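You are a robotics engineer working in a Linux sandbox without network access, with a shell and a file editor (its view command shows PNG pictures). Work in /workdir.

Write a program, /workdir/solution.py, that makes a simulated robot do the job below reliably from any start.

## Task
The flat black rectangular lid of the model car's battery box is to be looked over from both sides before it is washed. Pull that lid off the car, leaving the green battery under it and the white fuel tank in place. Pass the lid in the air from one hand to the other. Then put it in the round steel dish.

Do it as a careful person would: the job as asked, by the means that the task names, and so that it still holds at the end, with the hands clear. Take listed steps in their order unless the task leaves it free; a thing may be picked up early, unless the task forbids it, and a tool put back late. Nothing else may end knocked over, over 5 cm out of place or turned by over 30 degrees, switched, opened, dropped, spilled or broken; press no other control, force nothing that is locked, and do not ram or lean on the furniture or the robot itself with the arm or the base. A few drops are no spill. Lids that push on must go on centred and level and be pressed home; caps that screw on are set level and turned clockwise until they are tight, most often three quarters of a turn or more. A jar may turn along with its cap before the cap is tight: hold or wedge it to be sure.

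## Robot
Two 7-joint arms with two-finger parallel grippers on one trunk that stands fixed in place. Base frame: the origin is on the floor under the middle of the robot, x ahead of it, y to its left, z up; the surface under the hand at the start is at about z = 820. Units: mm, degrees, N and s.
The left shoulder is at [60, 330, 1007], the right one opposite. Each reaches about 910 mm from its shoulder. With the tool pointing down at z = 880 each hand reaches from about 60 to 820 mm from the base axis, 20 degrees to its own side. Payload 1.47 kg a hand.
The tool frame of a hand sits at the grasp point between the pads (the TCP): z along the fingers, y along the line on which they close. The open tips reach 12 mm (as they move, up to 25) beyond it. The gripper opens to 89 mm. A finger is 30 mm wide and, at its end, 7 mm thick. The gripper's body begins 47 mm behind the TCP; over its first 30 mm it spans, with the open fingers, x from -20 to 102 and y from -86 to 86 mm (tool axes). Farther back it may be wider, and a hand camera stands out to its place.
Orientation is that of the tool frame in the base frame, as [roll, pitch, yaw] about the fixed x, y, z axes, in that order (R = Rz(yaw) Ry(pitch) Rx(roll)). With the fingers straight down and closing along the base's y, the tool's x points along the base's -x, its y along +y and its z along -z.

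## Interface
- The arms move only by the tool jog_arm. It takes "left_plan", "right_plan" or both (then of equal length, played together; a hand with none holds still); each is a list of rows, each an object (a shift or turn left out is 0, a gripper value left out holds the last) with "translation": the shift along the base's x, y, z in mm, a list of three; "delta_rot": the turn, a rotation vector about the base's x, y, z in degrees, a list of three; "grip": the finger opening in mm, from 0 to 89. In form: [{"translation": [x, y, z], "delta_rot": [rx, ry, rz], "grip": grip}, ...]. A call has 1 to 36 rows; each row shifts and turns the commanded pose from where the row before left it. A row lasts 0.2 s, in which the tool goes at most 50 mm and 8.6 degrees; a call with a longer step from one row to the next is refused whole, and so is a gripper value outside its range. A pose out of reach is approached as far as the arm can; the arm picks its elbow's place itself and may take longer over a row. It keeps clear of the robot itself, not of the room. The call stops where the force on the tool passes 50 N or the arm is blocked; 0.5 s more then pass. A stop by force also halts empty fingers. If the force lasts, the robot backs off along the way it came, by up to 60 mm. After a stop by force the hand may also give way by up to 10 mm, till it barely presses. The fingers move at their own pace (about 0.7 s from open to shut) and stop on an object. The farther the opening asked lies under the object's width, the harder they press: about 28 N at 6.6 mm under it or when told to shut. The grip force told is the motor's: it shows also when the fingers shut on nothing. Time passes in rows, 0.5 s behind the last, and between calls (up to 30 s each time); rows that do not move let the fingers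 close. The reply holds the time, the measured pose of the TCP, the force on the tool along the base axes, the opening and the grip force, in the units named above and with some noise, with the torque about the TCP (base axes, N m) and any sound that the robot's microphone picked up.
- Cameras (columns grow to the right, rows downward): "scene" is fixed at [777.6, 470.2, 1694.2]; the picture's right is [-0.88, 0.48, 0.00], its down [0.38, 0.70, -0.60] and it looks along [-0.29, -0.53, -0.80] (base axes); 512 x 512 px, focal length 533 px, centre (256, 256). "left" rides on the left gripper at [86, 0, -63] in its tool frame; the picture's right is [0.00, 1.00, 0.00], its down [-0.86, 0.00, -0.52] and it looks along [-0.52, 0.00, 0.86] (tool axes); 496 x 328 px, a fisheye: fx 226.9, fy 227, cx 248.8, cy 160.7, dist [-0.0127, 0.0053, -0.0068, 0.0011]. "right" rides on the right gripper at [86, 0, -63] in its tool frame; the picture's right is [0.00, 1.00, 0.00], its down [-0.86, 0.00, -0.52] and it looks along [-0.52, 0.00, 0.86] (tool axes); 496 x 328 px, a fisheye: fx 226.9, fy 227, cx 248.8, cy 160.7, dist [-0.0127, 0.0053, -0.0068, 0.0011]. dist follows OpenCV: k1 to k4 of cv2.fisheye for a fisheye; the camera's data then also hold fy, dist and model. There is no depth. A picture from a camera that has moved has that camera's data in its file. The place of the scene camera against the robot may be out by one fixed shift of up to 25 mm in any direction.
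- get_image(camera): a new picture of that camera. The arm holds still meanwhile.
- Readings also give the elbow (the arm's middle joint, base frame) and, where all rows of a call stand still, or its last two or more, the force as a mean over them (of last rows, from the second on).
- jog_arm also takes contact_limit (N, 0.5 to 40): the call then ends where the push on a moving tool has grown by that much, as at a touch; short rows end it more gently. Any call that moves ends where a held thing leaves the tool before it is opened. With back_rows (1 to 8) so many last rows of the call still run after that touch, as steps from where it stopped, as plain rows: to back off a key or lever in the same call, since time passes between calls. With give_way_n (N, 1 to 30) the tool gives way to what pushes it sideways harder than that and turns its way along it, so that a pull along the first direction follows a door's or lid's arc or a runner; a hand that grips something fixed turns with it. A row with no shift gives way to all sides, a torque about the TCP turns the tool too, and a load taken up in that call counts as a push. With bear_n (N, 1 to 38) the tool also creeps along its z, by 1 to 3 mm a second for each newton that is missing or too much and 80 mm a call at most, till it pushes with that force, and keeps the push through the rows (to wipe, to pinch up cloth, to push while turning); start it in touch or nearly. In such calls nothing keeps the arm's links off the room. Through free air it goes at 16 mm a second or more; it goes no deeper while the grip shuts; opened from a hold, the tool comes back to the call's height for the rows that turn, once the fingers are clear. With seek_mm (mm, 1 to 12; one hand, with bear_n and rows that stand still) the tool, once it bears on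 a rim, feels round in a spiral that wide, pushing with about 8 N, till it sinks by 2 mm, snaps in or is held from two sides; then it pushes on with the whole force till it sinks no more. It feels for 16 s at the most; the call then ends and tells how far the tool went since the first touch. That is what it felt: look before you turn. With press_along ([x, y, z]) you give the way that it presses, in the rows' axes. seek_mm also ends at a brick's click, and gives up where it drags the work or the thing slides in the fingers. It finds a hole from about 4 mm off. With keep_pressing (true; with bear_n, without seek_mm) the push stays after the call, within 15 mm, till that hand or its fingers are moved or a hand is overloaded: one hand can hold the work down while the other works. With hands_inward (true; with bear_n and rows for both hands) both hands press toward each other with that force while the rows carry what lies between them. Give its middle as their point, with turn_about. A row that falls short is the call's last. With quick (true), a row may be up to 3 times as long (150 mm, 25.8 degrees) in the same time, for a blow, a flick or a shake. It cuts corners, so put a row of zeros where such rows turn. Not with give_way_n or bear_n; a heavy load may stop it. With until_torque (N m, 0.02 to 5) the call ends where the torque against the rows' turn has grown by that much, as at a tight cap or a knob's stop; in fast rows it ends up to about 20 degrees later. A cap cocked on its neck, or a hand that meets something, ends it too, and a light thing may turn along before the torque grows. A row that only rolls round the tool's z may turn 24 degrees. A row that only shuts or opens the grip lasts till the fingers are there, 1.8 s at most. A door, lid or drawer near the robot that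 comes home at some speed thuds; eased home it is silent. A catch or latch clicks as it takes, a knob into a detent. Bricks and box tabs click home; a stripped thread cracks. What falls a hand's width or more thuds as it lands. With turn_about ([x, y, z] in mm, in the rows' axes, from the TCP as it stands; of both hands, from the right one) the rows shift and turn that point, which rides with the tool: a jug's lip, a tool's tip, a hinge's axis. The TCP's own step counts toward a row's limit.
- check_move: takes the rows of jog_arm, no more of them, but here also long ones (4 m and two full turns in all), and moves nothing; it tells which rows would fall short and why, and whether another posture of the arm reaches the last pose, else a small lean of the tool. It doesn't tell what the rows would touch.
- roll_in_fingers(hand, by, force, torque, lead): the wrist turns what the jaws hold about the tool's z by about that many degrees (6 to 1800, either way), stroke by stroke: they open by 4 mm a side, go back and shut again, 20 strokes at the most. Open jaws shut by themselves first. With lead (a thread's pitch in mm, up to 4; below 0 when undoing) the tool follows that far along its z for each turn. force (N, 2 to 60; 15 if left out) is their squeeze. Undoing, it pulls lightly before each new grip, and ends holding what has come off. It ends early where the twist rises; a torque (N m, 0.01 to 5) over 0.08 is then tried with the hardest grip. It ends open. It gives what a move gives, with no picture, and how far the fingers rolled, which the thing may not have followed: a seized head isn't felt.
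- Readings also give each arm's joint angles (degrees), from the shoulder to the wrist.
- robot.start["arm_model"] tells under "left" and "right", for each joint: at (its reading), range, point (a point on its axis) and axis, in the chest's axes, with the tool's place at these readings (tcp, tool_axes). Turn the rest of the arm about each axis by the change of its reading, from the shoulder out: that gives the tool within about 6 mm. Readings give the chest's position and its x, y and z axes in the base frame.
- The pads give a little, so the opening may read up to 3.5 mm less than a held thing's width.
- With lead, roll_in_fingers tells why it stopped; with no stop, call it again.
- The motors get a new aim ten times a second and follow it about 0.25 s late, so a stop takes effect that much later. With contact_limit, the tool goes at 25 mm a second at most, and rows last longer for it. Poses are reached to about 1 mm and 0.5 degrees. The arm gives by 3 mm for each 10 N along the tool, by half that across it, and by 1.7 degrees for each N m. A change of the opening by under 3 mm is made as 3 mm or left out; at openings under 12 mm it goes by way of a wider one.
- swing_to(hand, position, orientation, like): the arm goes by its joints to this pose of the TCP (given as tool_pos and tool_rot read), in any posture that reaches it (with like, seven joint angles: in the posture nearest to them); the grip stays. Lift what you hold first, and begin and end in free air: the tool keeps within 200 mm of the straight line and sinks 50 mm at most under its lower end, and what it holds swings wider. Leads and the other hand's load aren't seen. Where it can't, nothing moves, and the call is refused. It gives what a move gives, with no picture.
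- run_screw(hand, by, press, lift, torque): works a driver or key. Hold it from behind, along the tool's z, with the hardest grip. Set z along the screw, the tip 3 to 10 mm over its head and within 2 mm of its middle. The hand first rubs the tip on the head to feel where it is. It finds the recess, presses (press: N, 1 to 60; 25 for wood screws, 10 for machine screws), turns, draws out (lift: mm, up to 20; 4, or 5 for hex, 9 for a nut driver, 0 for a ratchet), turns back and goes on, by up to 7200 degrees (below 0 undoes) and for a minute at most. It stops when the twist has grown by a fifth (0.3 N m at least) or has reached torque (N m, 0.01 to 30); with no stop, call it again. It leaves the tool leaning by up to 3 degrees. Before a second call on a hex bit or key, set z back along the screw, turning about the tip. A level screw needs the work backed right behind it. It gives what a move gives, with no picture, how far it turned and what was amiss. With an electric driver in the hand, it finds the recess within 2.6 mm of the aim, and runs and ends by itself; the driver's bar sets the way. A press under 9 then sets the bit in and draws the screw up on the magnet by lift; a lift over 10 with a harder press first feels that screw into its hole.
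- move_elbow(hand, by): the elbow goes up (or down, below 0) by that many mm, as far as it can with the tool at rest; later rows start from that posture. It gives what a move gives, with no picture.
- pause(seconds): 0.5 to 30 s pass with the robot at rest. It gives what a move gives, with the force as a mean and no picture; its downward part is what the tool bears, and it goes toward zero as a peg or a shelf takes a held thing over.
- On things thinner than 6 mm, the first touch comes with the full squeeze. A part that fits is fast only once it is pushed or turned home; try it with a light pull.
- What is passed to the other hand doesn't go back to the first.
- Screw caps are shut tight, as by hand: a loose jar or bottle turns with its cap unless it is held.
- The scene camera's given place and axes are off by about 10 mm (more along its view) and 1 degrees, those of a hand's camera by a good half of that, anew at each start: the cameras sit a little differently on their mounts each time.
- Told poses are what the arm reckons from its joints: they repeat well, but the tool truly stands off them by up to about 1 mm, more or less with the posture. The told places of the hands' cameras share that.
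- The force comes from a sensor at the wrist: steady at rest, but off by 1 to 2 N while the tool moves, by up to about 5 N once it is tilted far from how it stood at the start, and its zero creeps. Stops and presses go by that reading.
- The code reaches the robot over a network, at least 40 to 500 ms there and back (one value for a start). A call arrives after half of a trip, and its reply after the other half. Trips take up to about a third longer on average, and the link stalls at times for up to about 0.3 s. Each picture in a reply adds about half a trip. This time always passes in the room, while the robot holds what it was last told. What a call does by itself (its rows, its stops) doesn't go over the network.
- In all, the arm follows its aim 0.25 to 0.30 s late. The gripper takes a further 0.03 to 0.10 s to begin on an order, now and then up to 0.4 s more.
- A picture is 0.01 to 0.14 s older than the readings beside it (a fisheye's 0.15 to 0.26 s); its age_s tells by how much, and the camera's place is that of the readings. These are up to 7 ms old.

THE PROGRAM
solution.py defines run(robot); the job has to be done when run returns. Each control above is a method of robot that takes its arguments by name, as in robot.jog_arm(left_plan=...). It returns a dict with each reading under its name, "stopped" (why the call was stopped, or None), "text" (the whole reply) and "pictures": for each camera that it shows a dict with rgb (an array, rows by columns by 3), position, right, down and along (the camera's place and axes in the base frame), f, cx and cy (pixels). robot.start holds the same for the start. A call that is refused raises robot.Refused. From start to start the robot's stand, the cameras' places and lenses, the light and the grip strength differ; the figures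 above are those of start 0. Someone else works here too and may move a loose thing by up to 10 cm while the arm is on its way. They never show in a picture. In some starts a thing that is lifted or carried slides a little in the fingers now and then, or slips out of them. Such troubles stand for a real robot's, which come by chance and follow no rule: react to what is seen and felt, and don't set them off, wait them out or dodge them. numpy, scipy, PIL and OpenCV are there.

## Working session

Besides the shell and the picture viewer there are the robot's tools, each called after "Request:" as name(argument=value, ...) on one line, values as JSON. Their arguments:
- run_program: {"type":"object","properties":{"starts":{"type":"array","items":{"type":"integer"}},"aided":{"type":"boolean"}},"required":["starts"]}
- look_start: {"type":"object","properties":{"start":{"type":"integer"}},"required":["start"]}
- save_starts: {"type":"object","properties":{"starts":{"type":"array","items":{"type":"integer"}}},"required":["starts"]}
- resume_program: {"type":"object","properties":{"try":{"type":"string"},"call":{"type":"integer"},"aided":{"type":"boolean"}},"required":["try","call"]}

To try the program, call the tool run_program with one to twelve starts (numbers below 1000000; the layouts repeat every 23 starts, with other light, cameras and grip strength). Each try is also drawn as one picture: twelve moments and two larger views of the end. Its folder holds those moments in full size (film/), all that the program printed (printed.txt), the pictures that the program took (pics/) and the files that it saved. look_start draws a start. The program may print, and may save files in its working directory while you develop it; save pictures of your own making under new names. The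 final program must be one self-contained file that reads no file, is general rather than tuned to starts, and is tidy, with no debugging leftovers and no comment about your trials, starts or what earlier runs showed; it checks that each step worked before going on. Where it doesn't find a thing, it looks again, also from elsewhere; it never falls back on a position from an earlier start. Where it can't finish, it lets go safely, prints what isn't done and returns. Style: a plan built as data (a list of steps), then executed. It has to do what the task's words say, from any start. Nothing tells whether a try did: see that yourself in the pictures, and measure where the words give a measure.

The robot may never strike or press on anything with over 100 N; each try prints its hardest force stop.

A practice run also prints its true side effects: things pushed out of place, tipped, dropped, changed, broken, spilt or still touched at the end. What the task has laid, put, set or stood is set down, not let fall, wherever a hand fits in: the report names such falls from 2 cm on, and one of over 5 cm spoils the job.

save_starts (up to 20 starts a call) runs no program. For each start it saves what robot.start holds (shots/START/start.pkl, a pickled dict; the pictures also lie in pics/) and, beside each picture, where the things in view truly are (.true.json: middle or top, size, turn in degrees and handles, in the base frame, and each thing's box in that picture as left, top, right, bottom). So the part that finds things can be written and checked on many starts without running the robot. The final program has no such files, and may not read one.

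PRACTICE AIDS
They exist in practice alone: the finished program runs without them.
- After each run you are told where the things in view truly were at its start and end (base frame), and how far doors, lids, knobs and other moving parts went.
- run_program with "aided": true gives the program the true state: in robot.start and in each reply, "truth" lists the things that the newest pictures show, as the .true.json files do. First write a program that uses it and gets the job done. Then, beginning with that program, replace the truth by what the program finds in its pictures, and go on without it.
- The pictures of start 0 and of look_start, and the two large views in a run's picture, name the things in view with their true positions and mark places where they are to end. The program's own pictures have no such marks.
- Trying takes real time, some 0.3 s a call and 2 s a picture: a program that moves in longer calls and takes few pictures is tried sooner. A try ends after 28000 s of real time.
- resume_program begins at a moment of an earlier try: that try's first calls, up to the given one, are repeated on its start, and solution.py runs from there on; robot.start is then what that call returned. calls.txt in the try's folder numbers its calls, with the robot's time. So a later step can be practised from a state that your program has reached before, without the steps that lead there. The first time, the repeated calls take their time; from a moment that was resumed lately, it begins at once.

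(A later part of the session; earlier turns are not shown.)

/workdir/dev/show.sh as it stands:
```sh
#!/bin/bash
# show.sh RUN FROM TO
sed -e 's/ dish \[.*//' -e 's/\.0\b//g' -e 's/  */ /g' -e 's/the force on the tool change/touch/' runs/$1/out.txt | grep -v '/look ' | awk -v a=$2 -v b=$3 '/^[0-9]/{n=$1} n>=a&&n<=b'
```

Request:
run_program(starts=[0,1,2,3,4,5,6,8], aided=true)

```text
start 0: the program ran to its end; ended at 625 s after 274 calls; force stops 0; side effects: battery box lid was let fall 5 cm into its place; picture: runs/016_start0/film.png
truly, at the start (base frame, mm): model car middle [691.0, 78.0, 880.0], turned -57.0 degrees; battery box lid middle [667.0, 60.0, 860.0], turned -57.0 degrees; steel parts dish middle [450.0, -50.0, 832.0], turned -90.0 degrees; clutch shoe middle [617.0, -54.0, 822.0], turned -51.0 degrees; clutch shoe middle [619.0, -28.0, 822.0], turned -54.0 degrees; clutch nut middle [619.0, 4.0, 830.0], turned -80.0 degrees; front foam wheel middle [566.0, 123.0, 850.0], turned -57.0 degrees; exhaust coupler middle [605.0, 65.0, 833.0], turned -90.0 degrees; front left steering knuckle middle [574.0, 128.0, 850.0], turned to -0.0 degrees (shut -18.0, open 18.0); exhaust coupler middle [617.0, 50.0, 833.0], turned -90.0 degrees; exhaust coupler middle [631.0, 33.0, 833.0], turned -90.0 degrees; nitro engine middle [652.0, -237.0, 865.0], turned -110.0 degrees; flywheel middle [645.0, -4.0, 826.0], turned -54.0 degrees; front belt pulley middle [621.0, 87.0, 842.0], turned to 1.4 degrees (shut 0.0, open 360.0); clutch bell middle [672.0, -42.0, 833.0], turned -90.0 degrees
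truly, at the end (base frame, mm): model car middle [692.0, 78.0, 880.0], turned -57.0 degrees; battery box lid middle [578.0, -2.0, 824.0], turned -75.0 degrees; steel parts dish middle [450.0, -50.0, 832.0], turned -90.0 degrees; spare dish wheel middle [842.0, 74.0, 905.0], turned -82.0 degrees; spare mesh wheel middle [833.0, 138.0, 905.0], turned -82.0 degrees; spare dish wheel middle [842.0, 74.0, 881.0], turned -45.0 degrees; spare mesh wheel middle [833.0, 137.0, 881.0], turned -45.0 degrees; brake lever middle [784.0, -6.0, 879.0], turned to -0.0 degrees (shut 0.0, open 25.0); tank lid middle [702.0, 95.0, 877.0], turned to -0.0 degrees (shut 0.0, open 85.0); receiver switch middle [746.0, 119.0, 857.0], slid to 0.0 (shut 0.0, open 6.0); spare six-spoke wheel middle [890.0, 31.0, 905.0], turned -68.0 degrees; spare dish wheel middle [841.0, 73.0, 857.0], turned -8.0 degrees; spur gear middle [785.0, 7.0, 852.0], turned to 1.9 degrees (shut 0.0, open 360.0); spare mesh wheel middle [832.0, 136.0, 857.0], turned -8.0 degrees; parts bag middle [777.0, 80.0, 848.0], turned -90.0 degrees; fuel tank middle [700.0, 83.0, 861.0], turned -57.0 degrees
truly, parts that move: front left steering knuckle turns from -18 (shut) to 18 (open) degrees: -0 at the start, -0.1 to -0 on the way, -0.1 at the end; front belt pulley turns from 0 (shut) to 360 (open) degrees: 1.4 at the start, 1.3 to 3 on the way, 1.4 at the end; tank lid turns from 0 (shut) to 85 (open) degrees: -0 at the start, -0 to -0 on the way, -0 at the end; front left tie rod turns from -20 (shut) to 20 (open) degrees: 0 at the start, 0 to 0.1 on the way, 0.1 at the end; front left suspension arm turns from 0 (shut) to 4 (open) degrees: -0 at the start, -0 to -0 on the way, -0 at the end; front right tie rod turns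 from -20 (shut) to 20 (open) degrees: 0 at the start, 0 to 0.1 on the way, 0.1 at the end; rear belt pulley turns from 0 (shut) to 360 (open) degrees: 1.9 at the start, 1.9 to 2.4 on the way, 1.9 at the end; brake lever turns from 0 (shut) to 25 (open) degrees: -0 at the start, -0 to -0 on the way, -0 at the end
Trying to offer the lid to the right hand: the lid left the left hand
Trying to offer the lid to the right hand: the lid is not to be seen
Trying to offer the lid to the right hand: the left fingers shut to 0.0 mm, which is not the lid
Trying to offer the lid to the right hand: the left fingers shut to 0.0 mm, which is not the lid
Trying to offer the lid to the right hand: the left fingers shut to 0.0 mm, which is not the lid
Trying to offer the lid to the right hand: the lid is not to be seen
Trying to offer the lid to the right hand: the lid is not to be seen
Trying to offer the lid to the right hand: the lid is not to be seen
Trying to offer the lid to the right hand: the lid is not to be seen
Trying to offer the lid to the right hand: the lid is not to be seen
Trying to offer the lid to the right hand: the lid is not to be seen
Not done: offer the lid to the right hand; pass the lid to the right hand; clear the left hand; bring the lid over the dish; set the lid down in the dish; check that the lid is in the dish; clear the right hand

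start 1: the program ran to its end; ended at 266 s after 135 calls; force stops 0; side effects: none; picture: runs/016_start1/film.png
truly, at the start (base frame, mm): model car middle [741.0, 128.0, 880.0], turned -57.0 degrees; battery box lid middle [717.0, 111.0, 860.0], turned -57.0 degrees; steel parts dish middle [500.0, 0.0, 832.0], turned -90.0 degrees; front foam wheel middle [616.0, 173.0, 850.0], turned -57.0 degrees; front left suspension arm middle [652.0, 189.0, 841.0], turned to -0.0 degrees (shut 0.0, open 4.0); front left tie rod middle [670.0, 168.0, 849.0], turned to 0.0 degrees (shut -20.0, open 20.0); front belt pulley middle [671.0, 137.0, 842.0], turned to 1.4 degrees (shut 0.0, open 360.0); exhaust coupler middle [655.0, 115.0, 833.0], turned -90.0 degrees; exhaust coupler middle [667.0, 100.0, 833.0], turned -90.0 degrees; front right suspension arm middle [725.0, 236.0, 841.0], turned to -0.0 degrees (shut 0.0, open 4.0)
truly, at the end (base frame, mm): model car middle [742.0, 127.0, 880.0], turned -57.0 degrees; battery box lid middle [683.0, 61.0, 847.0], turned -39.0 degrees; steel parts dish middle [500.0, 0.0, 832.0], turned -90.0 degrees; tank lid middle [752.0, 144.0, 877.0], turned to -0.0 degrees (shut 0.0, open 85.0); receiver switch middle [797.0, 169.0, 857.0], slid to 0.0 (shut 0.0, open 6.0); fuel tank middle [750.0, 132.0, 861.0], turned -57.0 degrees; front right tie rod middle [739.0, 213.0, 849.0], turned to 0.1 degrees (shut -20.0, open 20.0); spare mesh wheel middle [883.0, 188.0, 905.0], turned -82.0 degrees; receiver battery middle [718.0, 110.0, 843.0], turned -57.0 degrees; front right steering knuckle middle [744.0, 255.0, 850.0], turned to -0.1 degrees (shut -18.0, open 18.0); front right suspension arm middle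 [725.0, 236.0, 841.0], turned to -0.0 degrees (shut 0.0, open 4.0); glow igniter middle [844.0, 223.0, 865.0], turned -144.0 degrees; front foam wheel middle [751.0, 260.0, 850.0], turned -57.0 degrees; spare mesh wheel middle [883.0, 187.0, 881.0], turned -45.0 degrees; spare dish wheel middle [891.0, 124.0, 905.0], turned -82.0 degrees; front left tie rod middle [670.0, 168.0, 849.0], turned to 0.1 degrees (shut -20.0, open 20.0)
truly, parts that move: front left suspension arm turns from 0 (shut) to 4 (open) degrees: -0 at the start, -0 to -0 on the way, -0 at the end; front left tie rod turns from -20 (shut) to 20 (open) degrees: 0 at the start, 0 to 0.1 on the way, 0.1 at the end; front belt pulley turns from 0 (shut) to 360 (open) degrees: 1.4 at the start, 1.4 to 2.8 on the way, 2.3 at the end; front right suspension arm turns from 0 (shut) to 4 (open) degrees: -0 at the start, -0 to -0 on the way, -0 at the end; tank lid turns from 0 (shut) to 85 (open) degrees: -0 at the start, -0 to -0 on the way, -0 at the end; rear belt pulley turns from 0 (shut) to 360 (open) degrees: 1.9 at the start, 1.9 to 3.2 on the way, 3.2 at the end; front left steering knuckle turns from -18 (shut) to 18 (open) degrees: -0 at the start, -0.1 to -0 on the way, -0.1 at the end; front right tie rod turns from -20 (shut) to 20 (open) degrees: 0 at the start, 0 to 0.1 on the way, 0.1 at the end
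Trying to offer the lid to the right hand: the lid left the left hand
Trying to offer the lid to the right hand: the lid left the left hand
Trying to offer the lid to the right hand: the left hand did not get where it should (None)
Trying to offer the lid to the right hand: the left hand did not get where it should (None)
Trying to offer the lid to the right hand: the left hand did not get where it should (None)
Trying to offer the lid to the right hand: the left hand did not get where it should (None)
Trying to offer the lid to the right hand: the left hand did not get where it should (None)
Trying to offer the lid to the right hand: the left hand did not get where it should (None)
Trying to offer the lid to the right hand: the left fingers shut to 0.0 mm, which is not the lid
Trying to offer the lid to the right hand: the lid is not to be seen
Trying to offer the lid to the right hand: the left hand did not get where it should (None)
While clearing the left hand: the left hand did not get where it should (None)
Not done: offer the lid to the right hand; pass the lid to the right hand; clear the left hand; bring the lid over the dish; set the lid down in the dish; check that the lid is in the dish; clear the right hand

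start 2: the program ran to its end; ended at 138 s after 66 calls; force stops 0; side effects: tank lid is still touched; battery box lid was let fall 4 cm into its place; picture: runs/016_start2/film.png
truly, at the start (base frame, mm): model car middle [741.0, 78.0, 880.0], turned -57.0 degrees; battery box lid middle [717.0, 60.0, 860.0], turned -57.0 degrees; steel parts dish middle [500.0, -50.0, 832.0], turned -90.0 degrees; front foam wheel middle [616.0, 123.0, 850.0], turned -57.0 degrees; front left steering knuckle middle [624.0, 128.0, 850.0], turned to -0.0 degrees (shut -18.0, open 18.0)
truly, at the end (base frame, mm): model car middle [738.0, 82.0, 880.0], turned -57.0 degrees; battery box lid middle [684.0, 9.0, 842.0], turned -29.0 degrees; steel parts dish middle [500.0, -50.0, 832.0], turned -90.0 degrees; tank lid middle [748.0, 99.0, 877.0], turned to -0.0 degrees (shut 0.0, open 85.0); fuel tank middle [746.0, 87.0, 861.0], turned -57.0 degrees; receiver battery middle [714.0, 65.0, 843.0], turned -57.0 degrees; front belt pulley middle [668.0, 91.0, 842.0], turned to -13.0 degrees (shut 0.0, open 360.0); front left tie rod middle [666.0, 123.0, 849.0], turned to 0.0 degrees (shut -20.0, open 20.0); front right tie rod middle [735.0, 168.0, 849.0], turned to 0.0 degrees (shut -20.0, open 20.0); exhaust coupler middle [667.0, 50.0, 833.0], turned -90.0 degrees; exhaust coupler middle [681.0, 33.0, 834.0], turned -90.0 degrees; exhaust coupler middle [655.0, 65.0, 833.0], turned -90.0 degrees; front left suspension arm middle [649.0, 143.0, 841.0], turned to 0.0 degrees (shut 0.0, open 4.0); front right suspension arm middle [721.0, 191.0, 841.0], turned to -0.0 degrees (shut 0.0, open 4.0); front left steering knuckle middle [621.0, 132.0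, 850.0], turned to -0.0 degrees (shut -18.0, open 18.0); front right steering knuckle middle [740.0, 210.0, 850.0], turned to -0.0 degrees (shut -18.0, open 18.0)
truly, parts that move: front left steering knuckle turns from -18 (shut) to 18 (open) degrees: -0 at the start, -0 to -0 on the way, -0 at the end; tank lid turns from 0 (shut) to 85 (open) degrees: -0 at the start, -0 to -0 on the way, -0 at the end; front belt pulley turns from 0 (shut) to 360 (open) degrees: 1.4 at the start, -13 to 4.2 on the way, -13 at the end; front left tie rod turns from -20 (shut) to 20 (open) degrees: 0 at the start, 0 to 0 on the way, 0 at the end; rear belt pulley turns from 0 (shut) to 360 (open) degrees: 1.9 at the start, 1.9 to 5.8 on the way, 5.8 at the end; brake lever turns from 0 (shut) to 25 (open) degrees: -0 at the start, -0 to -0 on the way, -0 at the end; rear left suspension arm turns from 0 (shut) to 4 (open) degrees: -0 at the start, -0 to -0 on the way, -0 at the end; receiver switch slides from 0 (shut) to 6 (open) mm: 0 at the start, 0 to 0 on the way, 0 at the end
Trying to pull the lid off the car: the fingers did not meet the lid's top
Trying to pull the lid off the car: the left hand did not get where it should (None)
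Trying to pull the lid off the car: the left hand did not get where it should (None)
Trying to pull the lid off the car: the left hand did not get where it should (None)
Trying to pull the lid off the car: the left hand did not get where it should (None)
Trying to offer the lid to the right hand: the lid left the left hand
Trying to offer the lid to the right hand: the left hand did not get where it should (None)
Trying to offer the lid to the right hand: the left hand did not get where it should (None)
Trying to offer the lid to the right hand: the left hand did not get where it should (None)
Trying to offer the lid to the right hand: the left hand did not get where it should (None)
Trying to offer the lid to the right hand: the left hand did not get where it should (None)
While clearing the left hand: the left hand did not get where it should (None)
Not done: offer the lid to the right hand; pass the lid to the right hand; clear the left hand; bring the lid over the dish; set the lid down in the dish; check that the lid is in the dish; clear the right hand

start 3: the program ran to its end; ended at 225 s after 122 calls; force stops 0; side effects: battery box lid was let fall 2 cm into its place; picture: runs/016_start3/film.png
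truly, at the start (base frame, mm): model car middle [691.0, 78.0, 880.0], turned -57.0 degrees; battery box lid middle [667.0, 61.0, 860.0], turned -57.0 degrees; steel parts dish middle [450.0, -50.0, 832.0], turned -90.0 degrees; front foam wheel middle [566.0, 123.0, 850.0], turned -57.0 degrees; front left steering knuckle middle [574.0, 128.0, 850.0], turned to -0.0 degrees (shut -18.0, open 18.0); front left suspension arm middle [602.0, 139.0, 841.0], turned to -0.0 degrees (shut 0.0, open 4.0); front left tie rod middle [620.0, 118.0, 849.0], turned to 0.0 degrees (shut -20.0, open 20.0); front belt pulley middle [621.0, 87.0, 842.0], turned to 1.4 degrees (shut 0.0, open 360.0); exhaust coupler middle [605.0, 65.0, 833.0], turned -90.0 degrees; clutch shoe middle [617.0, -54.0, 822.0], turned -51.0 degrees; pinion gear middle [604.0, -11.0, 824.0], turned -90.0 degrees; exhaust coupler middle [617.0, 50.0, 833.0], turned -90.0 degrees; clutch shoe middle [619.0, -27.0, 822.0], turned -54.0 degrees
truly, at the end (base frame, mm): model car middle [695.0, 77.0, 880.0], turned -56.0 degrees; battery box lid middle [639.0, 40.0, 858.0], turned -62.0 degrees; steel parts dish middle [450.0, -50.0, 832.0], turned -90.0 degrees; spare mesh wheel middle [833.0, 138.0, 905.0], turned -82.0 degrees; glow igniter middle [794.0, 174.0, 865.0], turned -145.0 degrees; igniter lead middle [766.0, 217.0, 864.0], turned -53.0 degrees; igniter cord middle [805.0, 219.0, 863.0]; spare mesh wheel middle [833.0, 137.0, 881.0], turned -45.0 degrees; car stand middle [781.0, 238.0, 840.0], turned -53.0 degrees; large cross wrench middle [765.0, 254.0, 862.0], turned -142.0 degrees; receiver switch middle [749.0, 120.0, 857.0], slid to 0.0 (shut 0.0, open 6.0); spare mesh wheel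 middle [832.0, 136.0, 857.0], turned -8.0 degrees; small cross wrench middle [725.0, 266.0, 862.0], turned -137.0 degrees; front foam wheel middle [701.0, 210.0, 850.0], turned -56.0 degrees; front right tie rod middle [690.0, 163.0, 849.0], turned to 0.3 degrees (shut -20.0, open 20.0); spare dish wheel middle [841.0, 74.0, 905.0], turned -82.0 degrees
truly, parts that move: front left steering knuckle turns from -18 (shut) to 18 (open) degrees: -0 at the start, -0.3 to -0 on the way, -0.3 at the end; front left suspension arm turns from 0 (shut) to 4 (open) degrees: -0 at the start, -0 to -0 on the way, -0 at the end; front left tie rod turns from -20 (shut) to 20 (open) degrees: 0 at the start, 0 to 0.3 on the way, 0.3 at the end; front belt pulley turns from 0 (shut) to 360 (open) degrees: 1.4 at the start, 1.4 to 11.2 on the way, 11.2 at the end; tank lid turns from 0 (shut) to 85 (open) degrees: -0 at the start, -0 to -0 on the way, -0 at the end; rear belt pulley turns from 0 (shut) to 360 (open) degrees: 1.9 at the start, 1.9 to 15.3 on the way, 15.3 at the end; brake lever turns from 0 (shut) to 25 (open) degrees: -0 at the start, -0 to -0 on the way, -0 at the end; front right tie rod turns from -20 (shut) to 20 (open) degrees: 0 at the start, 0 to 0.3 on the way, 0.3 at the end
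Trying to offer the lid to the right hand: the lid left the left hand
Trying to offer the lid to the right hand: what the fingers hold does not come up
Trying to offer the lid to the right hand: the left hand did not get where it should (None)
Trying to offer the lid to the right hand: the left hand did not get where it should (None)
Trying to offer the lid to the right hand: the left hand did not get where it should (None)
Trying to offer the lid to the right hand: the left fingers shut to 0.0 mm, which is not the lid
Trying to offer the lid to the right hand: the left hand did not get where it should (None)
Trying to offer the lid to the right hand: the left hand did not get where it should (None)
Trying to offer the lid to the right hand: the left hand did not get where it should (None)
Trying to offer the lid to the right hand: the left hand did not get where it should (None)
Trying to offer the lid to the right hand: the left hand did not get where it should (None)
While clearing the left hand: the left hand did not get where it should (None)
Not done: offer the lid to the right hand; pass the lid to the right hand; clear the left hand; bring the lid over the dish; set the lid down in the dish; check that the lid is in the dish; clear the right hand

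start 4: the program ran to its end; ended at 230 s after 122 calls; force stops 0; side effects: battery lid was dropped, not set down; battery box lid was let fall 5 cm into its place; picture: runs/016_start4/film.png
truly, at the start (base frame, mm): model car middle [741.0, 128.0, 880.0], turned -57.0 degrees; battery box lid middle [717.0, 110.0, 860.0], turned -57.0 degrees; steel parts dish middle [500.0, 0.0, 832.0], turned -90.0 degrees; front foam wheel middle [616.0, 173.0, 850.0], turned -57.0 degrees; front left suspension arm middle [652.0, 189.0, 841.0], turned to -0.0 degrees (shut 0.0, open 4.0); front left tie rod middle [670.0, 168.0, 849.0], turned to 0.0 degrees (shut -20.0, open 20.0); front belt pulley middle [671.0, 137.0, 842.0], turned to 1.4 degrees (shut 0.0, open 360.0); exhaust coupler middle [655.0, 115.0, 833.0], turned -90.0 degrees; exhaust coupler middle [667.0, 100.0, 833.0], turned -90.0 degrees; front right suspension arm middle [725.0, 236.0, 841.0], turned to -0.0 degrees (shut 0.0, open 4.0); clutch shoe middle [667.0, -4.0, 822.0], turned -51.0 degrees; exhaust coupler middle [681.0, 83.0, 833.0], turned -90.0 degrees; front right tie rod middle [738.0, 213.0, 849.0], turned to 0.0 degrees (shut -20.0, open 20.0); front right steering knuckle middle [743.0, 256.0, 850.0], turned to -0.0 degrees (shut -18.0, open 18.0)
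truly, at the end (base frame, mm): model car middle [740.0, 131.0, 880.0], turned -57.0 degrees; battery box lid middle [626.0, 57.0, 824.0], turned -96.0 degrees; steel parts dish middle [500.0, 0.0, 832.0], turned -90.0 degrees; spare dish wheel middle [892.0, 124.0, 905.0], turned -82.0 degrees; spare mesh wheel middle [883.0, 188.0, 905.0], turned -82.0 degrees; spare dish wheel middle [892.0, 124.0, 881.0], turned -45.0 degrees; spare mesh wheel middle [883.0, 187.0, 881.0], turned -45.0 degrees; brake lever middle [831.0, 47.0, 879.0], turned to -0.0 degrees (shut 0.0, open 25.0); tank lid middle [749.0, 148.0, 877.0], turned to -0.0 degrees (shut 0.0, open 85.0); receiver switch middle [794.0, 172.0, 857.0], slid to 0.0 (shut 0.0, open 6.0); spare dish wheel middle [891.0, 123.0, 857.0], turned -8.0 degrees; spare six-spoke wheel middle [940.0, 81.0, 905.0], turned -68.0 degrees; spur gear middle [833.0, 60.0, 852.0], turned to -11.2 degrees (shut 0.0, open 360.0); spare mesh wheel middle [882.0, 186.0, 857.0], turned -8.0 degrees; parts bag middle [827.0, 130.0, 848.0], turned -90.0 degrees; fuel tank middle [748.0, 136.0, 861.0], turned -57.0 degrees
truly, parts that move: front left suspension arm turns from 0 (shut) to 4 (open) degrees: -0 at the start, -0 to -0 on the way, -0 at the end; front left tie rod turns from -20 (shut) to 20 (open) degrees: 0 at the start, 0 to 0.1 on the way, 0.1 at the end; front belt pulley turns from 0 (shut) to 360 (open) degrees: 1.4 at the start, -8.2 to 3 on the way, -8.2 at the end; front right suspension arm turns from 0 (shut) to 4 (open) degrees: -0 at the start, -0 to -0 on the way, -0 at the end; front right tie rod turns from -20 (shut) to 20 (open) degrees: 0 at the start, 0 to 0.1 on the way, 0.1 at the end; front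 right steering knuckle turns from -18 (shut) to 18 (open) degrees: -0 at the start, -0.1 to -0 on the way, -0.1 at the end; tank lid turns from 0 (shut) to 85 (open) degrees: -0 at the start, -0 to -0 on the way, -0 at the end; brake lever turns from 0 (shut) to 25 (open) degrees: -0 at the start, -0 to -0 on the way, -0 at the end
Trying to offer the lid to the right hand: the lid left the left hand
Trying to offer the lid to the right hand: the lid is not to be seen
Trying to offer the lid to the right hand: the left hand did not get where it should (None)
Trying to offer the lid to the right hand: the left hand did not get where it should (None)
Trying to offer the lid to the right hand: the left hand did not get where it should (None)
Trying to offer the lid to the right hand: the left hand did not get where it should (None)
Trying to offer the lid to the right hand: the left hand did not get where it should (None)
Trying to offer the lid to the right hand: the left hand did not get where it should (None)
Trying to offer the lid to the right hand: the left hand did not get where it should (None)
Trying to offer the lid to the right hand: the left hand did not get where it should (None)
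Trying to offer the lid to the right hand: the lid is not to be seen
Not done: offer the lid to the right hand; pass the lid to the right hand; clear the left hand; bring the lid over the dish; set the lid down in the dish; check that the lid is in the dish; clear the right hand

start 5: the program ran to its end; ended at 141 s after 84 calls; force stops 0; side effects: none; picture: runs/016_start5/film.png
truly, at the start (base frame, mm): model car middle [741.0, 78.0, 880.0], turned -57.0 degrees; battery box lid middle [717.0, 60.0, 860.0], turned -57.0 degrees; steel parts dish middle [500.0, -50.0, 832.0], turned -90.0 degrees; front foam wheel middle [616.0, 123.0, 850.0], turned -57.0 degrees; front left steering knuckle middle [624.0, 128.0, 850.0], turned to -0.0 degrees (shut -18.0, open 18.0)
truly, at the end (base frame, mm): model car middle [747.0, 76.0, 880.0], turned -57.0 degrees; battery box lid middle [494.0, -54.0, 831.0], turned -90.0 degrees; steel parts dish middle [500.0, -50.0, 832.0], turned -90.0 degrees; front foam wheel middle [622.0, 122.0, 850.0], turned -58.0 degrees; front left steering knuckle middle [630.0, 127.0, 850.0], turned to -0.6 degrees (shut -18.0, open 18.0); front left suspension arm middle [658.0, 137.0, 841.0], turned to -0.0 degrees (shut 0.0, open 4.0); front left tie rod middle [675.0, 116.0, 849.0], turned to 0.6 degrees (shut -20.0, open 20.0); nitro engine middle [702.0, -237.0, 865.0], turned -110.0 degrees
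truly, parts that move: front left steering knuckle turns from -18 (shut) to 18 (open) degrees: -0 at the start, -0.6 to -0 on the way, -0.6 at the end; tank lid turns from 0 (shut) to 85 (open) degrees: -0 at the start, -0 to -0 on the way, -0 at the end; front belt pulley turns from 0 (shut) to 360 (open) degrees: 1.4 at the start, 1.4 to 11.7 on the way, 11 at the end; front left tie rod turns from -20 (shut) to 20 (open) degrees: 0 at the start, 0 to 0.6 on the way, 0.6 at the end; front right tie rod turns from -20 (shut) to 20 (open) degrees: 0 at the start, 0 to 0.5 on the way, 0.5 at the end; front left suspension arm turns from 0 (shut) to 4 (open) degrees: -0 at the start, -0 to -0 on the way, -0 at the end; brake lever turns from 0 (shut) to 25 (open) degrees: -0 at the start, -0 to -0 on the way, -0 at the end; receiver switch slides from 0 (shut) to 6 (open) mm: 0 at the start, 0 to 0 on the way, 0 at the end
Trying to offer the lid to the right hand: the lid left the left hand
Trying to offer the lid to the right hand: the left fingers shut to 7.3 mm, which is not the lid
Trying to offer the lid to the right hand: the left hand did not get where it should (None)
Done: the lid lies in the dish.

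start 6: the program ran to its end; ended at 153 s after 80 calls; force stops 0; side effects: none; picture: runs/016_start6/film.png
truly, at the start (base frame, mm): model car middle [691.0, 78.0, 880.0], turned -57.0 degrees; battery box lid middle [667.0, 60.0, 860.0], turned -57.0 degrees; steel parts dish middle [450.0, -50.0, 832.0], turned -90.0 degrees; front foam wheel middle [566.0, 123.0, 850.0], turned -57.0 degrees; front left suspension arm middle [602.0, 139.0, 841.0], turned to -0.0 degrees (shut 0.0, open 4.0); front left tie rod middle [620.0, 118.0, 849.0], turned to 0.0 degrees (shut -20.0, open 20.0); front belt pulley middle [621.0, 87.0, 842.0], turned to 1.4 degrees (shut 0.0, open 360.0); exhaust coupler middle [605.0, 65.0, 833.0], turned -90.0 degrees; nitro engine middle [652.0, -237.0, 865.0], turned -110.0 degrees; clutch shoe middle [617.0, -54.0, 822.0], turned -51.0 degrees; exhaust coupler middle [617.0, 50.0, 833.0], turned -90.0 degrees; clutch shoe middle [619.0, -28.0, 822.0], turned -54.0 degrees
truly, at the end (base frame, mm): model car middle [692.0, 78.0, 880.0], turned -57.0 degrees; battery box lid middle [449.0, -51.0, 831.0], turned 89.0 degrees; steel parts dish middle [450.0, -50.0, 832.0], turned -90.0 degrees; wheel nut middle [559.0, 117.0, 850.0], turned -57.0 degrees; front foam wheel middle [566.0, 123.0, 850.0], turned -57.0 degrees; front left suspension arm middle [602.0, 139.0, 841.0], turned to -0.0 degrees (shut 0.0, open 4.0); front left tie rod middle [620.0, 118.0, 849.0], turned to 0.1 degrees (shut -20.0, open 20.0); nitro engine middle [652.0, -237.0, 865.0], turned -110.0 degrees; front belt pulley middle [621.0, 87.0, 842.0], turned to 1.7 degrees (shut 0.0, open 360.0); exhaust coupler middle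 [605.0, 65.0, 833.0], turned -90.0 degrees; front right suspension arm middle [675.0, 186.0, 841.0], turned to -0.0 degrees (shut 0.0, open 4.0); exhaust coupler middle [617.0, 50.0, 833.0], turned -90.0 degrees; front right steering knuckle middle [693.0, 205.0, 850.0], turned to -0.1 degrees (shut -18.0, open 18.0); front right tie rod middle [688.0, 163.0, 849.0], turned to 0.1 degrees (shut -20.0, open 20.0); clutch shoe middle [617.0, -54.0, 822.0], turned -51.0 degrees; front foam wheel middle [701.0, 210.0, 850.0], turned -57.0 degrees
truly, parts that move: front left suspension arm turns from 0 (shut) to 4 (open) degrees: -0 at the start, -0 to -0 on the way, -0 at the end; front left tie rod turns from -20 (shut) to 20 (open) degrees: 0 at the start, 0 to 0.1 on the way, 0.1 at the end; front belt pulley turns from 0 (shut) to 360 (open) degrees: 1.4 at the start, 1.4 to 2.3 on the way, 1.7 at the end; tank lid turns from 0 (shut) to 85 (open) degrees: -0 at the start, -0 to -0 on the way, -0 at the end; rear belt pulley turns from 0 (shut) to 360 (open) degrees: 1.9 at the start, 1.9 to 1.9 on the way, 1.9 at the end; brake lever turns from 0 (shut) to 25 (open) degrees: -0 at the start, -0 to -0 on the way, -0 at the end; front left steering knuckle turns from -18 (shut) to 18 (open) degrees: -0 at the start, -0.1 to -0 on the way, -0.1 at the end; front right tie rod turns from -20 (shut) to 20 (open) degrees: 0 at the start, 0 to 0.1 on the way, 0.1 at the end
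Trying to offer the lid to the right hand: the lid left the left hand
Trying to offer the lid to the right hand: the left fingers shut to 0.0 mm, which is not the lid
Done: the lid lies in the dish.

start 8: the program ran to its end; ended at 106 s after 65 calls; force stops 0; side effects: none; picture: runs/016_start8/film.png
truly, at the start (base frame, mm): model car middle [741.0, 78.0, 880.0], turned -57.0 degrees; battery box lid middle [717.0, 60.0, 860.0], turned -57.0 degrees; steel parts dish middle [500.0, -50.0, 832.0], turned -90.0 degrees; front foam wheel middle [616.0, 123.0, 850.0], turned -57.0 degrees; front left steering knuckle middle [624.0, 128.0, 850.0], turned to -0.0 degrees (shut -18.0, open 18.0); front left suspension arm middle [652.0, 139.0, 841.0], turned to -0.0 degrees (shut 0.0, open 4.0); front left tie rod middle [670.0, 118.0, 849.0], turned to 0.0 degrees (shut -20.0, open 20.0)
truly, at the end (base frame, mm): model car middle [742.0, 77.0, 880.0], turned -57.0 degrees; battery box lid middle [497.0, -45.0, 831.0], turned -89.0 degrees; steel parts dish middle [500.0, -50.0, 832.0], turned -90.0 degrees; front foam wheel middle [616.0, 122.0, 850.0], turned -57.0 degrees; front left steering knuckle middle [624.0, 128.0, 850.0], turned to -0.1 degrees (shut -18.0, open 18.0); front left suspension arm middle [652.0, 138.0, 841.0], turned to -0.0 degrees (shut 0.0, open 4.0); front left tie rod middle [670.0, 118.0, 849.0], turned to 0.1 degrees (shut -20.0, open 20.0); nitro engine middle [702.0, -237.0, 865.0], turned -110.0 degrees
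truly, parts that move: front left steering knuckle turns from -18 (shut) to 18 (open) degrees: -0 at the start, -0.1 to -0 on the way, -0.1 at the end; front left suspension arm turns from 0 (shut) to 4 (open) degrees: -0 at the start, -0 to -0 on the way, -0 at the end; front left tie rod turns from -20 (shut) to 20 (open) degrees: 0 at the start, 0 to 0.1 on the way, 0.1 at the end; tank lid turns from 0 (shut) to 85 (open) degrees: -0 at the start, -0 to -0 on the way, -0 at the end; front belt pulley turns from 0 (shut) to 360 (open) degrees: 1.4 at the start, 1.4 to 2.5 on the way, 2.2 at the end; front right tie rod turns from -20 (shut) to 20 (open) degrees: 0 at the start, 0 to 0.1 on the way, 0.1 at the end; rear belt pulley turns from 0 (shut) to 360 (open) degrees: 1.9 at the start, 1.9 to 2.9 on the way, 2.9 at the end; brake lever turns from 0 (shut) to 25 (open) degrees: -0 at the start, -0 to -0 on the way, -0 at the end
Trying to offer the lid to the right hand: the lid left the left hand
Done: the lid lies in the dish.
```

```bash
cd /workdir && dev/show.sh 016_start2 4 70 | cut -c1-200
```

```text
4 t9 measure_lid/look_from/go l [703.2 48.6 983.3] F [ 0.2 0.2 -0.5] gap 88.8 lid [717, 60, 860] -57 0
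 see seated_lid pic 2 0.65 [722.5 -9.6 861.5] 120
 see seated_lid pic 2 0.60 [722. -9.5 861.5] 121
7 t12.4 measure_lid/go l [714.7 -14.1 965.4] F [ 0.3 0.4 -0.3] gap 88.8 lid [717, 60, 860] -57 0
8 t13.6 measure_lid/look_from/go l [713.6 -14.5 923.1] F [-0.1 0.3 -0.2] gap 88.8 lid [717, 60, 860] -57 0
 see seated_lid pic 3 0.56 [725.5 -25.7 861.5] 127
 see seated_lid pic 3 0.50 [726. -24.8 861.5] 129
11 t20.6 measure_lid/look_from/go l [713.6 -15. 923.6] F [ 0.1 0. -0.1] gap 88.8 lid [717, 60, 860] -57 0
 see seated_lid pic 4 0.61 [716. -11.5 861.5] 127
 see seated_lid pic 4 0.54 [715.6 -11.5 861.5] 128.5
14 t24 pull_lid_off/take_from_above/go l [707.5 -12.5 913.5] F [ 0.1 -0.2 -0.1] gap 16.8 lid [717, 60, 860] -57 0
15 t30.8 pull_lid_off/take_from_above/feel l [706.3 -13. 878. ] F [0.1 0.1 0. ] gap 16.8 lid [717, 60, 860] -57 0
PRINT Trying to pull the lid off the car: the fingers did not meet the lid's top
16 t32.2 find_loose_lid/rise_to/go l [706. -11.6 921.8] F [ 0.2 -0.1 -0.4] gap 16.8 lid [717, 60, 860] -57 0
PRINT Trying to pull the lid off the car: the left hand did not get where it should (None)
17 t33.5 find_loose_lid/rise_to/go l [704.1 -12. 930.3] F [-0.1 -0.1 0. ] gap 16.8 lid [717, 60, 860] -57 0
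PRINT Trying to pull the lid off the car: the left hand did not get where it should (None)
18 t34.9 find_loose_lid/rise_to/go l [703.6 -11.2 939.1] F [-0.2 0. -0.3] gap 16.8 lid [717, 60, 860] -57 0
PRINT Trying to pull the lid off the car: the left hand did not get where it should (None)
19 t36.2 find_loose_lid/rise_to/go l [702. -9.9 951.7] F [ 0.3 0.1 -0.5] gap 16.8 lid [717, 60, 860] -57 0
PRINT Trying to pull the lid off the car: the left hand did not get where it should (None)
20 t37.4 find_loose_lid/rise_to/go l [700.4 -9.9 957.7] F [-0.1 0. -0.3] gap 16.8 lid [717, 60, 860] -57 0
21 t39.4 find_loose_lid/look_from/go l [720.8 -18.1 965. ] F [-0.3 0.4 -0.5] gap 88.3 lid [717, 60, 860] -57 0
 see loose_lid pic 5 0.37 [721.3 50.9 852. ] 124
24 t48.1 find_loose_lid/look_from/go l [720.8 97.6 965.5] F [-0.3 0.2 -0.3] gap 88.3 lid [717, 60, 860] -57 0
 see loose_lid pic 6 0.49 [720.2 68.8 844. ] 124
27 t55.5 find_loose_lid/look_from/go l [721. 6.2 966. ] F [-0.1 0. -0.3] gap 88.3 lid [717, 60, 860] -57 0
 see loose_lid pic 7 0.50 [721.1 49.9 844. ] 124
 see finger_room pic 7 0.63 [720.2 68.8 844. ] 124
 see finger_room pic 7 0.65 [721.1 49.9 844. ] 124
 see finger_room pic 7 0.55 [720.2 68.8 844. ] 304
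 see finger_room pic 7 0.54 [721.1 49.9 844. ] 304
 see nub pic 7 0.91 [719.8 69.3 844. ] 124
 see nub pic 7 0.93 [721.1 49.9 844. ] 124
 see nub pic 7 0.20 [720. 70.3 844. ] 304
 see nub pic 7 0.01 [718.2 50.5 844. ] 304
 CHOICE nub Spot(score=0.7, place=array([720.4, 59.6, 844. ]), yaw=124) est z 844
30 t59.4 find_loose_lid/go l [720.4 58.8 965.2] F [-0.3 -0.1 -0.2] gap 38.9 lid [717, 60, 860] -57 0
31 t61.1 pick_lid_up/take_from_above/go l [704.3 67.6 887.9] F [-0.4 0.1 -0.5] gap 16.8 lid [717, 60, 860] -57 0
32 t63 pick_lid_up/take_from_above/feel l [705.1 67.5 886.8] F [-0.4 0.5 0.6] gap 16.8 STOP touch lid [718, 60, 860] -57 0
33 t64.2 pick_lid_up/take_from_above/take l [705.2 67.6 886.6] F [ 0.2 0.4 -0.4] gap 7.1 ['heard: pop'] lid [720, 62, 860] -57 0
34 t66 pick_lid_up/feel l [704.8 68.3 907. ] F [-0.3 0.5 -0.5] gap 7.1 lid [719, 62, 880] -56 1
FORCED DROP ('offer_lid/carry/go', 1, (0.05, 0.65)) 0.23
35 t70.6 offer_lid/carry/go l [680.2 30. 906.8] F [-0.1 0.2 -0.4] gap 0 lid [684, 9, 842] -29 56
36 t71.9 offer_lid/carry/go/play/check_hold/release l [680.1 30. 906.8] F [ 0.1 0.1 -0.4] gap 16.8 lid [684, 9, 842] -29 56
PRINT Trying to offer the lid to the right hand: the lid left the left hand
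37 t73.3 find_loose_lid/rise_to/go l [680.7 30.2 964.3] F [-0.2 0.3 -1. ] gap 16.8 lid [684, 9, 842] -29 56
38 t75.3 find_loose_lid/look_from/go l [695.3 21.5 965.5] F [-0.2 0.1 -0.2] gap 88.8 lid [684, 9, 842] -29 56
 see loose_lid pic 8 0.20 [745.2 65.8 852. ] 120
41 t83.9 find_loose_lid/look_from/go l [746.1 111.4 965.7] F [ 0.2 0.3 -0.4] gap 88.8 lid [684, 9, 842] -29 56
 see loose_lid pic 9 0.22 [748.4 88.4 840. ] 122
44 t91.8 find_loose_lid/look_from/go l [746.2 19.9 965.5] F [ 0.4 0. -0.1] gap 88.8 lid [684, 9, 842] -29 56
 see loose_lid pic 10 0.24 [749.4 60.2 848. ] 121
 see finger_room pic 10 0.52 [748.4 88.4 840. ] 121.5
 see finger_room pic 10 0.56 [749.4 60.2 848. ] 121.5
 see finger_room pic 10 0.53 [748.4 88.4 840. ] 301.5
 see finger_room pic 10 0.55 [749.4 60.2 848. ] 301.5
 see nub pic 10 0.01 [745.5 89.1 840. ] 121.5
 see nub pic 10 0.04 [746.6 60.9 848. ] 121.5
 see nub pic 10 0.97 [751. 88.3 840. ] 301.5
 see nub pic 10 0.48 [751.1 58.7 848. ] 301.5
 CHOICE nub Spot(score=0.7, place=array([751. , 73.5, 844. ]), yaw=301.5) est z 844
47 t98.7 find_loose_lid/go l [747.9 73.7 965.1] F [ 0. 0.3 -0.6] gap 39.1 lid [684, 9, 842] -29 56
48 t100.2 pick_lid_up/take_from_above/go l [753.6 70.1 936.5] F [-0.1 0. -0.5] gap 17.2 lid [684, 9, 842] -29 56
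PRINT Trying to offer the lid to the right hand: the left hand did not get where it should (None)
49 t101.3 find_loose_lid/rise_to/go l [752.3 71.2 942.7] F [ 0.1 0.2 -0.5] gap 17.2 lid [684, 9, 842] -29 56
PRINT Trying to offer the lid to the right hand: the left hand did not get where it should (None)
50 t102.5 find_loose_lid/rise_to/go l [749.7 72. 954.4] F [-0.3 0.2 -0.2] gap 17.2 lid [684, 9, 842] -29 56
PRINT Trying to offer the lid to the right hand: the left hand did not get where it should (None)
51 t104.2 find_loose_lid/rise_to/go l [748.2 72.1 962.7] F [-0.2 -0.1 -1. ] gap 17.2 lid [684, 9, 842] -29 56
52 t107.7 find_loose_lid/look_from/go l [752.2 72.7 967.4] F [-0.1 0.5 -0.7] gap 88.8 lid [684, 9, 842] -29 56
 see loose_lid pic 11 0.19 [751. 77.1 852. ] 124
55 t116.1 find_loose_lid/look_from/go l [712.1 53.5 964.1] F [ 0. 0.5 -0.4] gap 88.8 lid [684, 9, 842] -29 56
 see loose_lid pic 12 0.16 [733. 70.1 844. ] 124
58 t123.5 find_loose_lid/look_from/go l [788.5 99.2 965.1] F [-0.1 0.1 -0.4] gap 88.8 lid [684, 9, 842] -29 56
 see loose_lid pic 13 0.29 [752. 76.9 848. ] 122
 see finger_room pic 13 0.54 [733. 70.1 844. ] 123
 see finger_room pic 13 0.44 [752. 76.9 848. ] 123
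 see finger_room pic 13 0.59 [733. 70.1 844. ] 303
 see finger_room pic 13 0.41 [752. 76.9 848. ] 303
 see nub pic 13 0.08 [733.6 67.9 844. ] 123
 see nub pic 13 0.01 [752.6 79.8 848. ] 123
 see nub pic 13 -0.12 [733. 67.5 844. ] 303
 see nub pic 13 0.14 [752.6 79.8 848. ] 303
 CHOICE sides Spot(score=np.float64(0.48957598209381104), place=array([742.5, 73.5, 846. ]), yaw=123) est z 846
61 t133.5 find_loose_lid/go l [741.6 73.7 965. ] F [ 0.3 0. -0.2] gap 38.9 lid [684, 9, 842] -29 56
62 t135.5 pick_lid_up/take_from_above/go l [733.9 90.1 901.8] F [ 2.2 1.9 11.2] gap 40 lid [684, 9, 842] -29 56
PRINT Trying to offer the lid to the right hand: the left hand did not get where it should (None)
63 t136.5 find_loose_lid/rise_to/go l [734.3 91. 901.6] F [ 2.3 2. 10.7] gap 40 lid [684, 9, 842] -29 56
PRINT Trying to offer the lid to the right hand: the left hand did not get where it should (None)
64 t137.6 give_up/rise_to/go l [731.3 91.3 903.2] F [1.8 1.1 3.9] gap 39.1 lid [684, 9, 842] -29 56
PRINT While clearing the left hand: the left hand did not get where it should (None)
PRINT Not done: offer the lid to the right hand; pass the lid to the right hand; clear the left hand; bring the lid over the dish; set the lid down in the dish; check that the lid is in the dish; clea
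```

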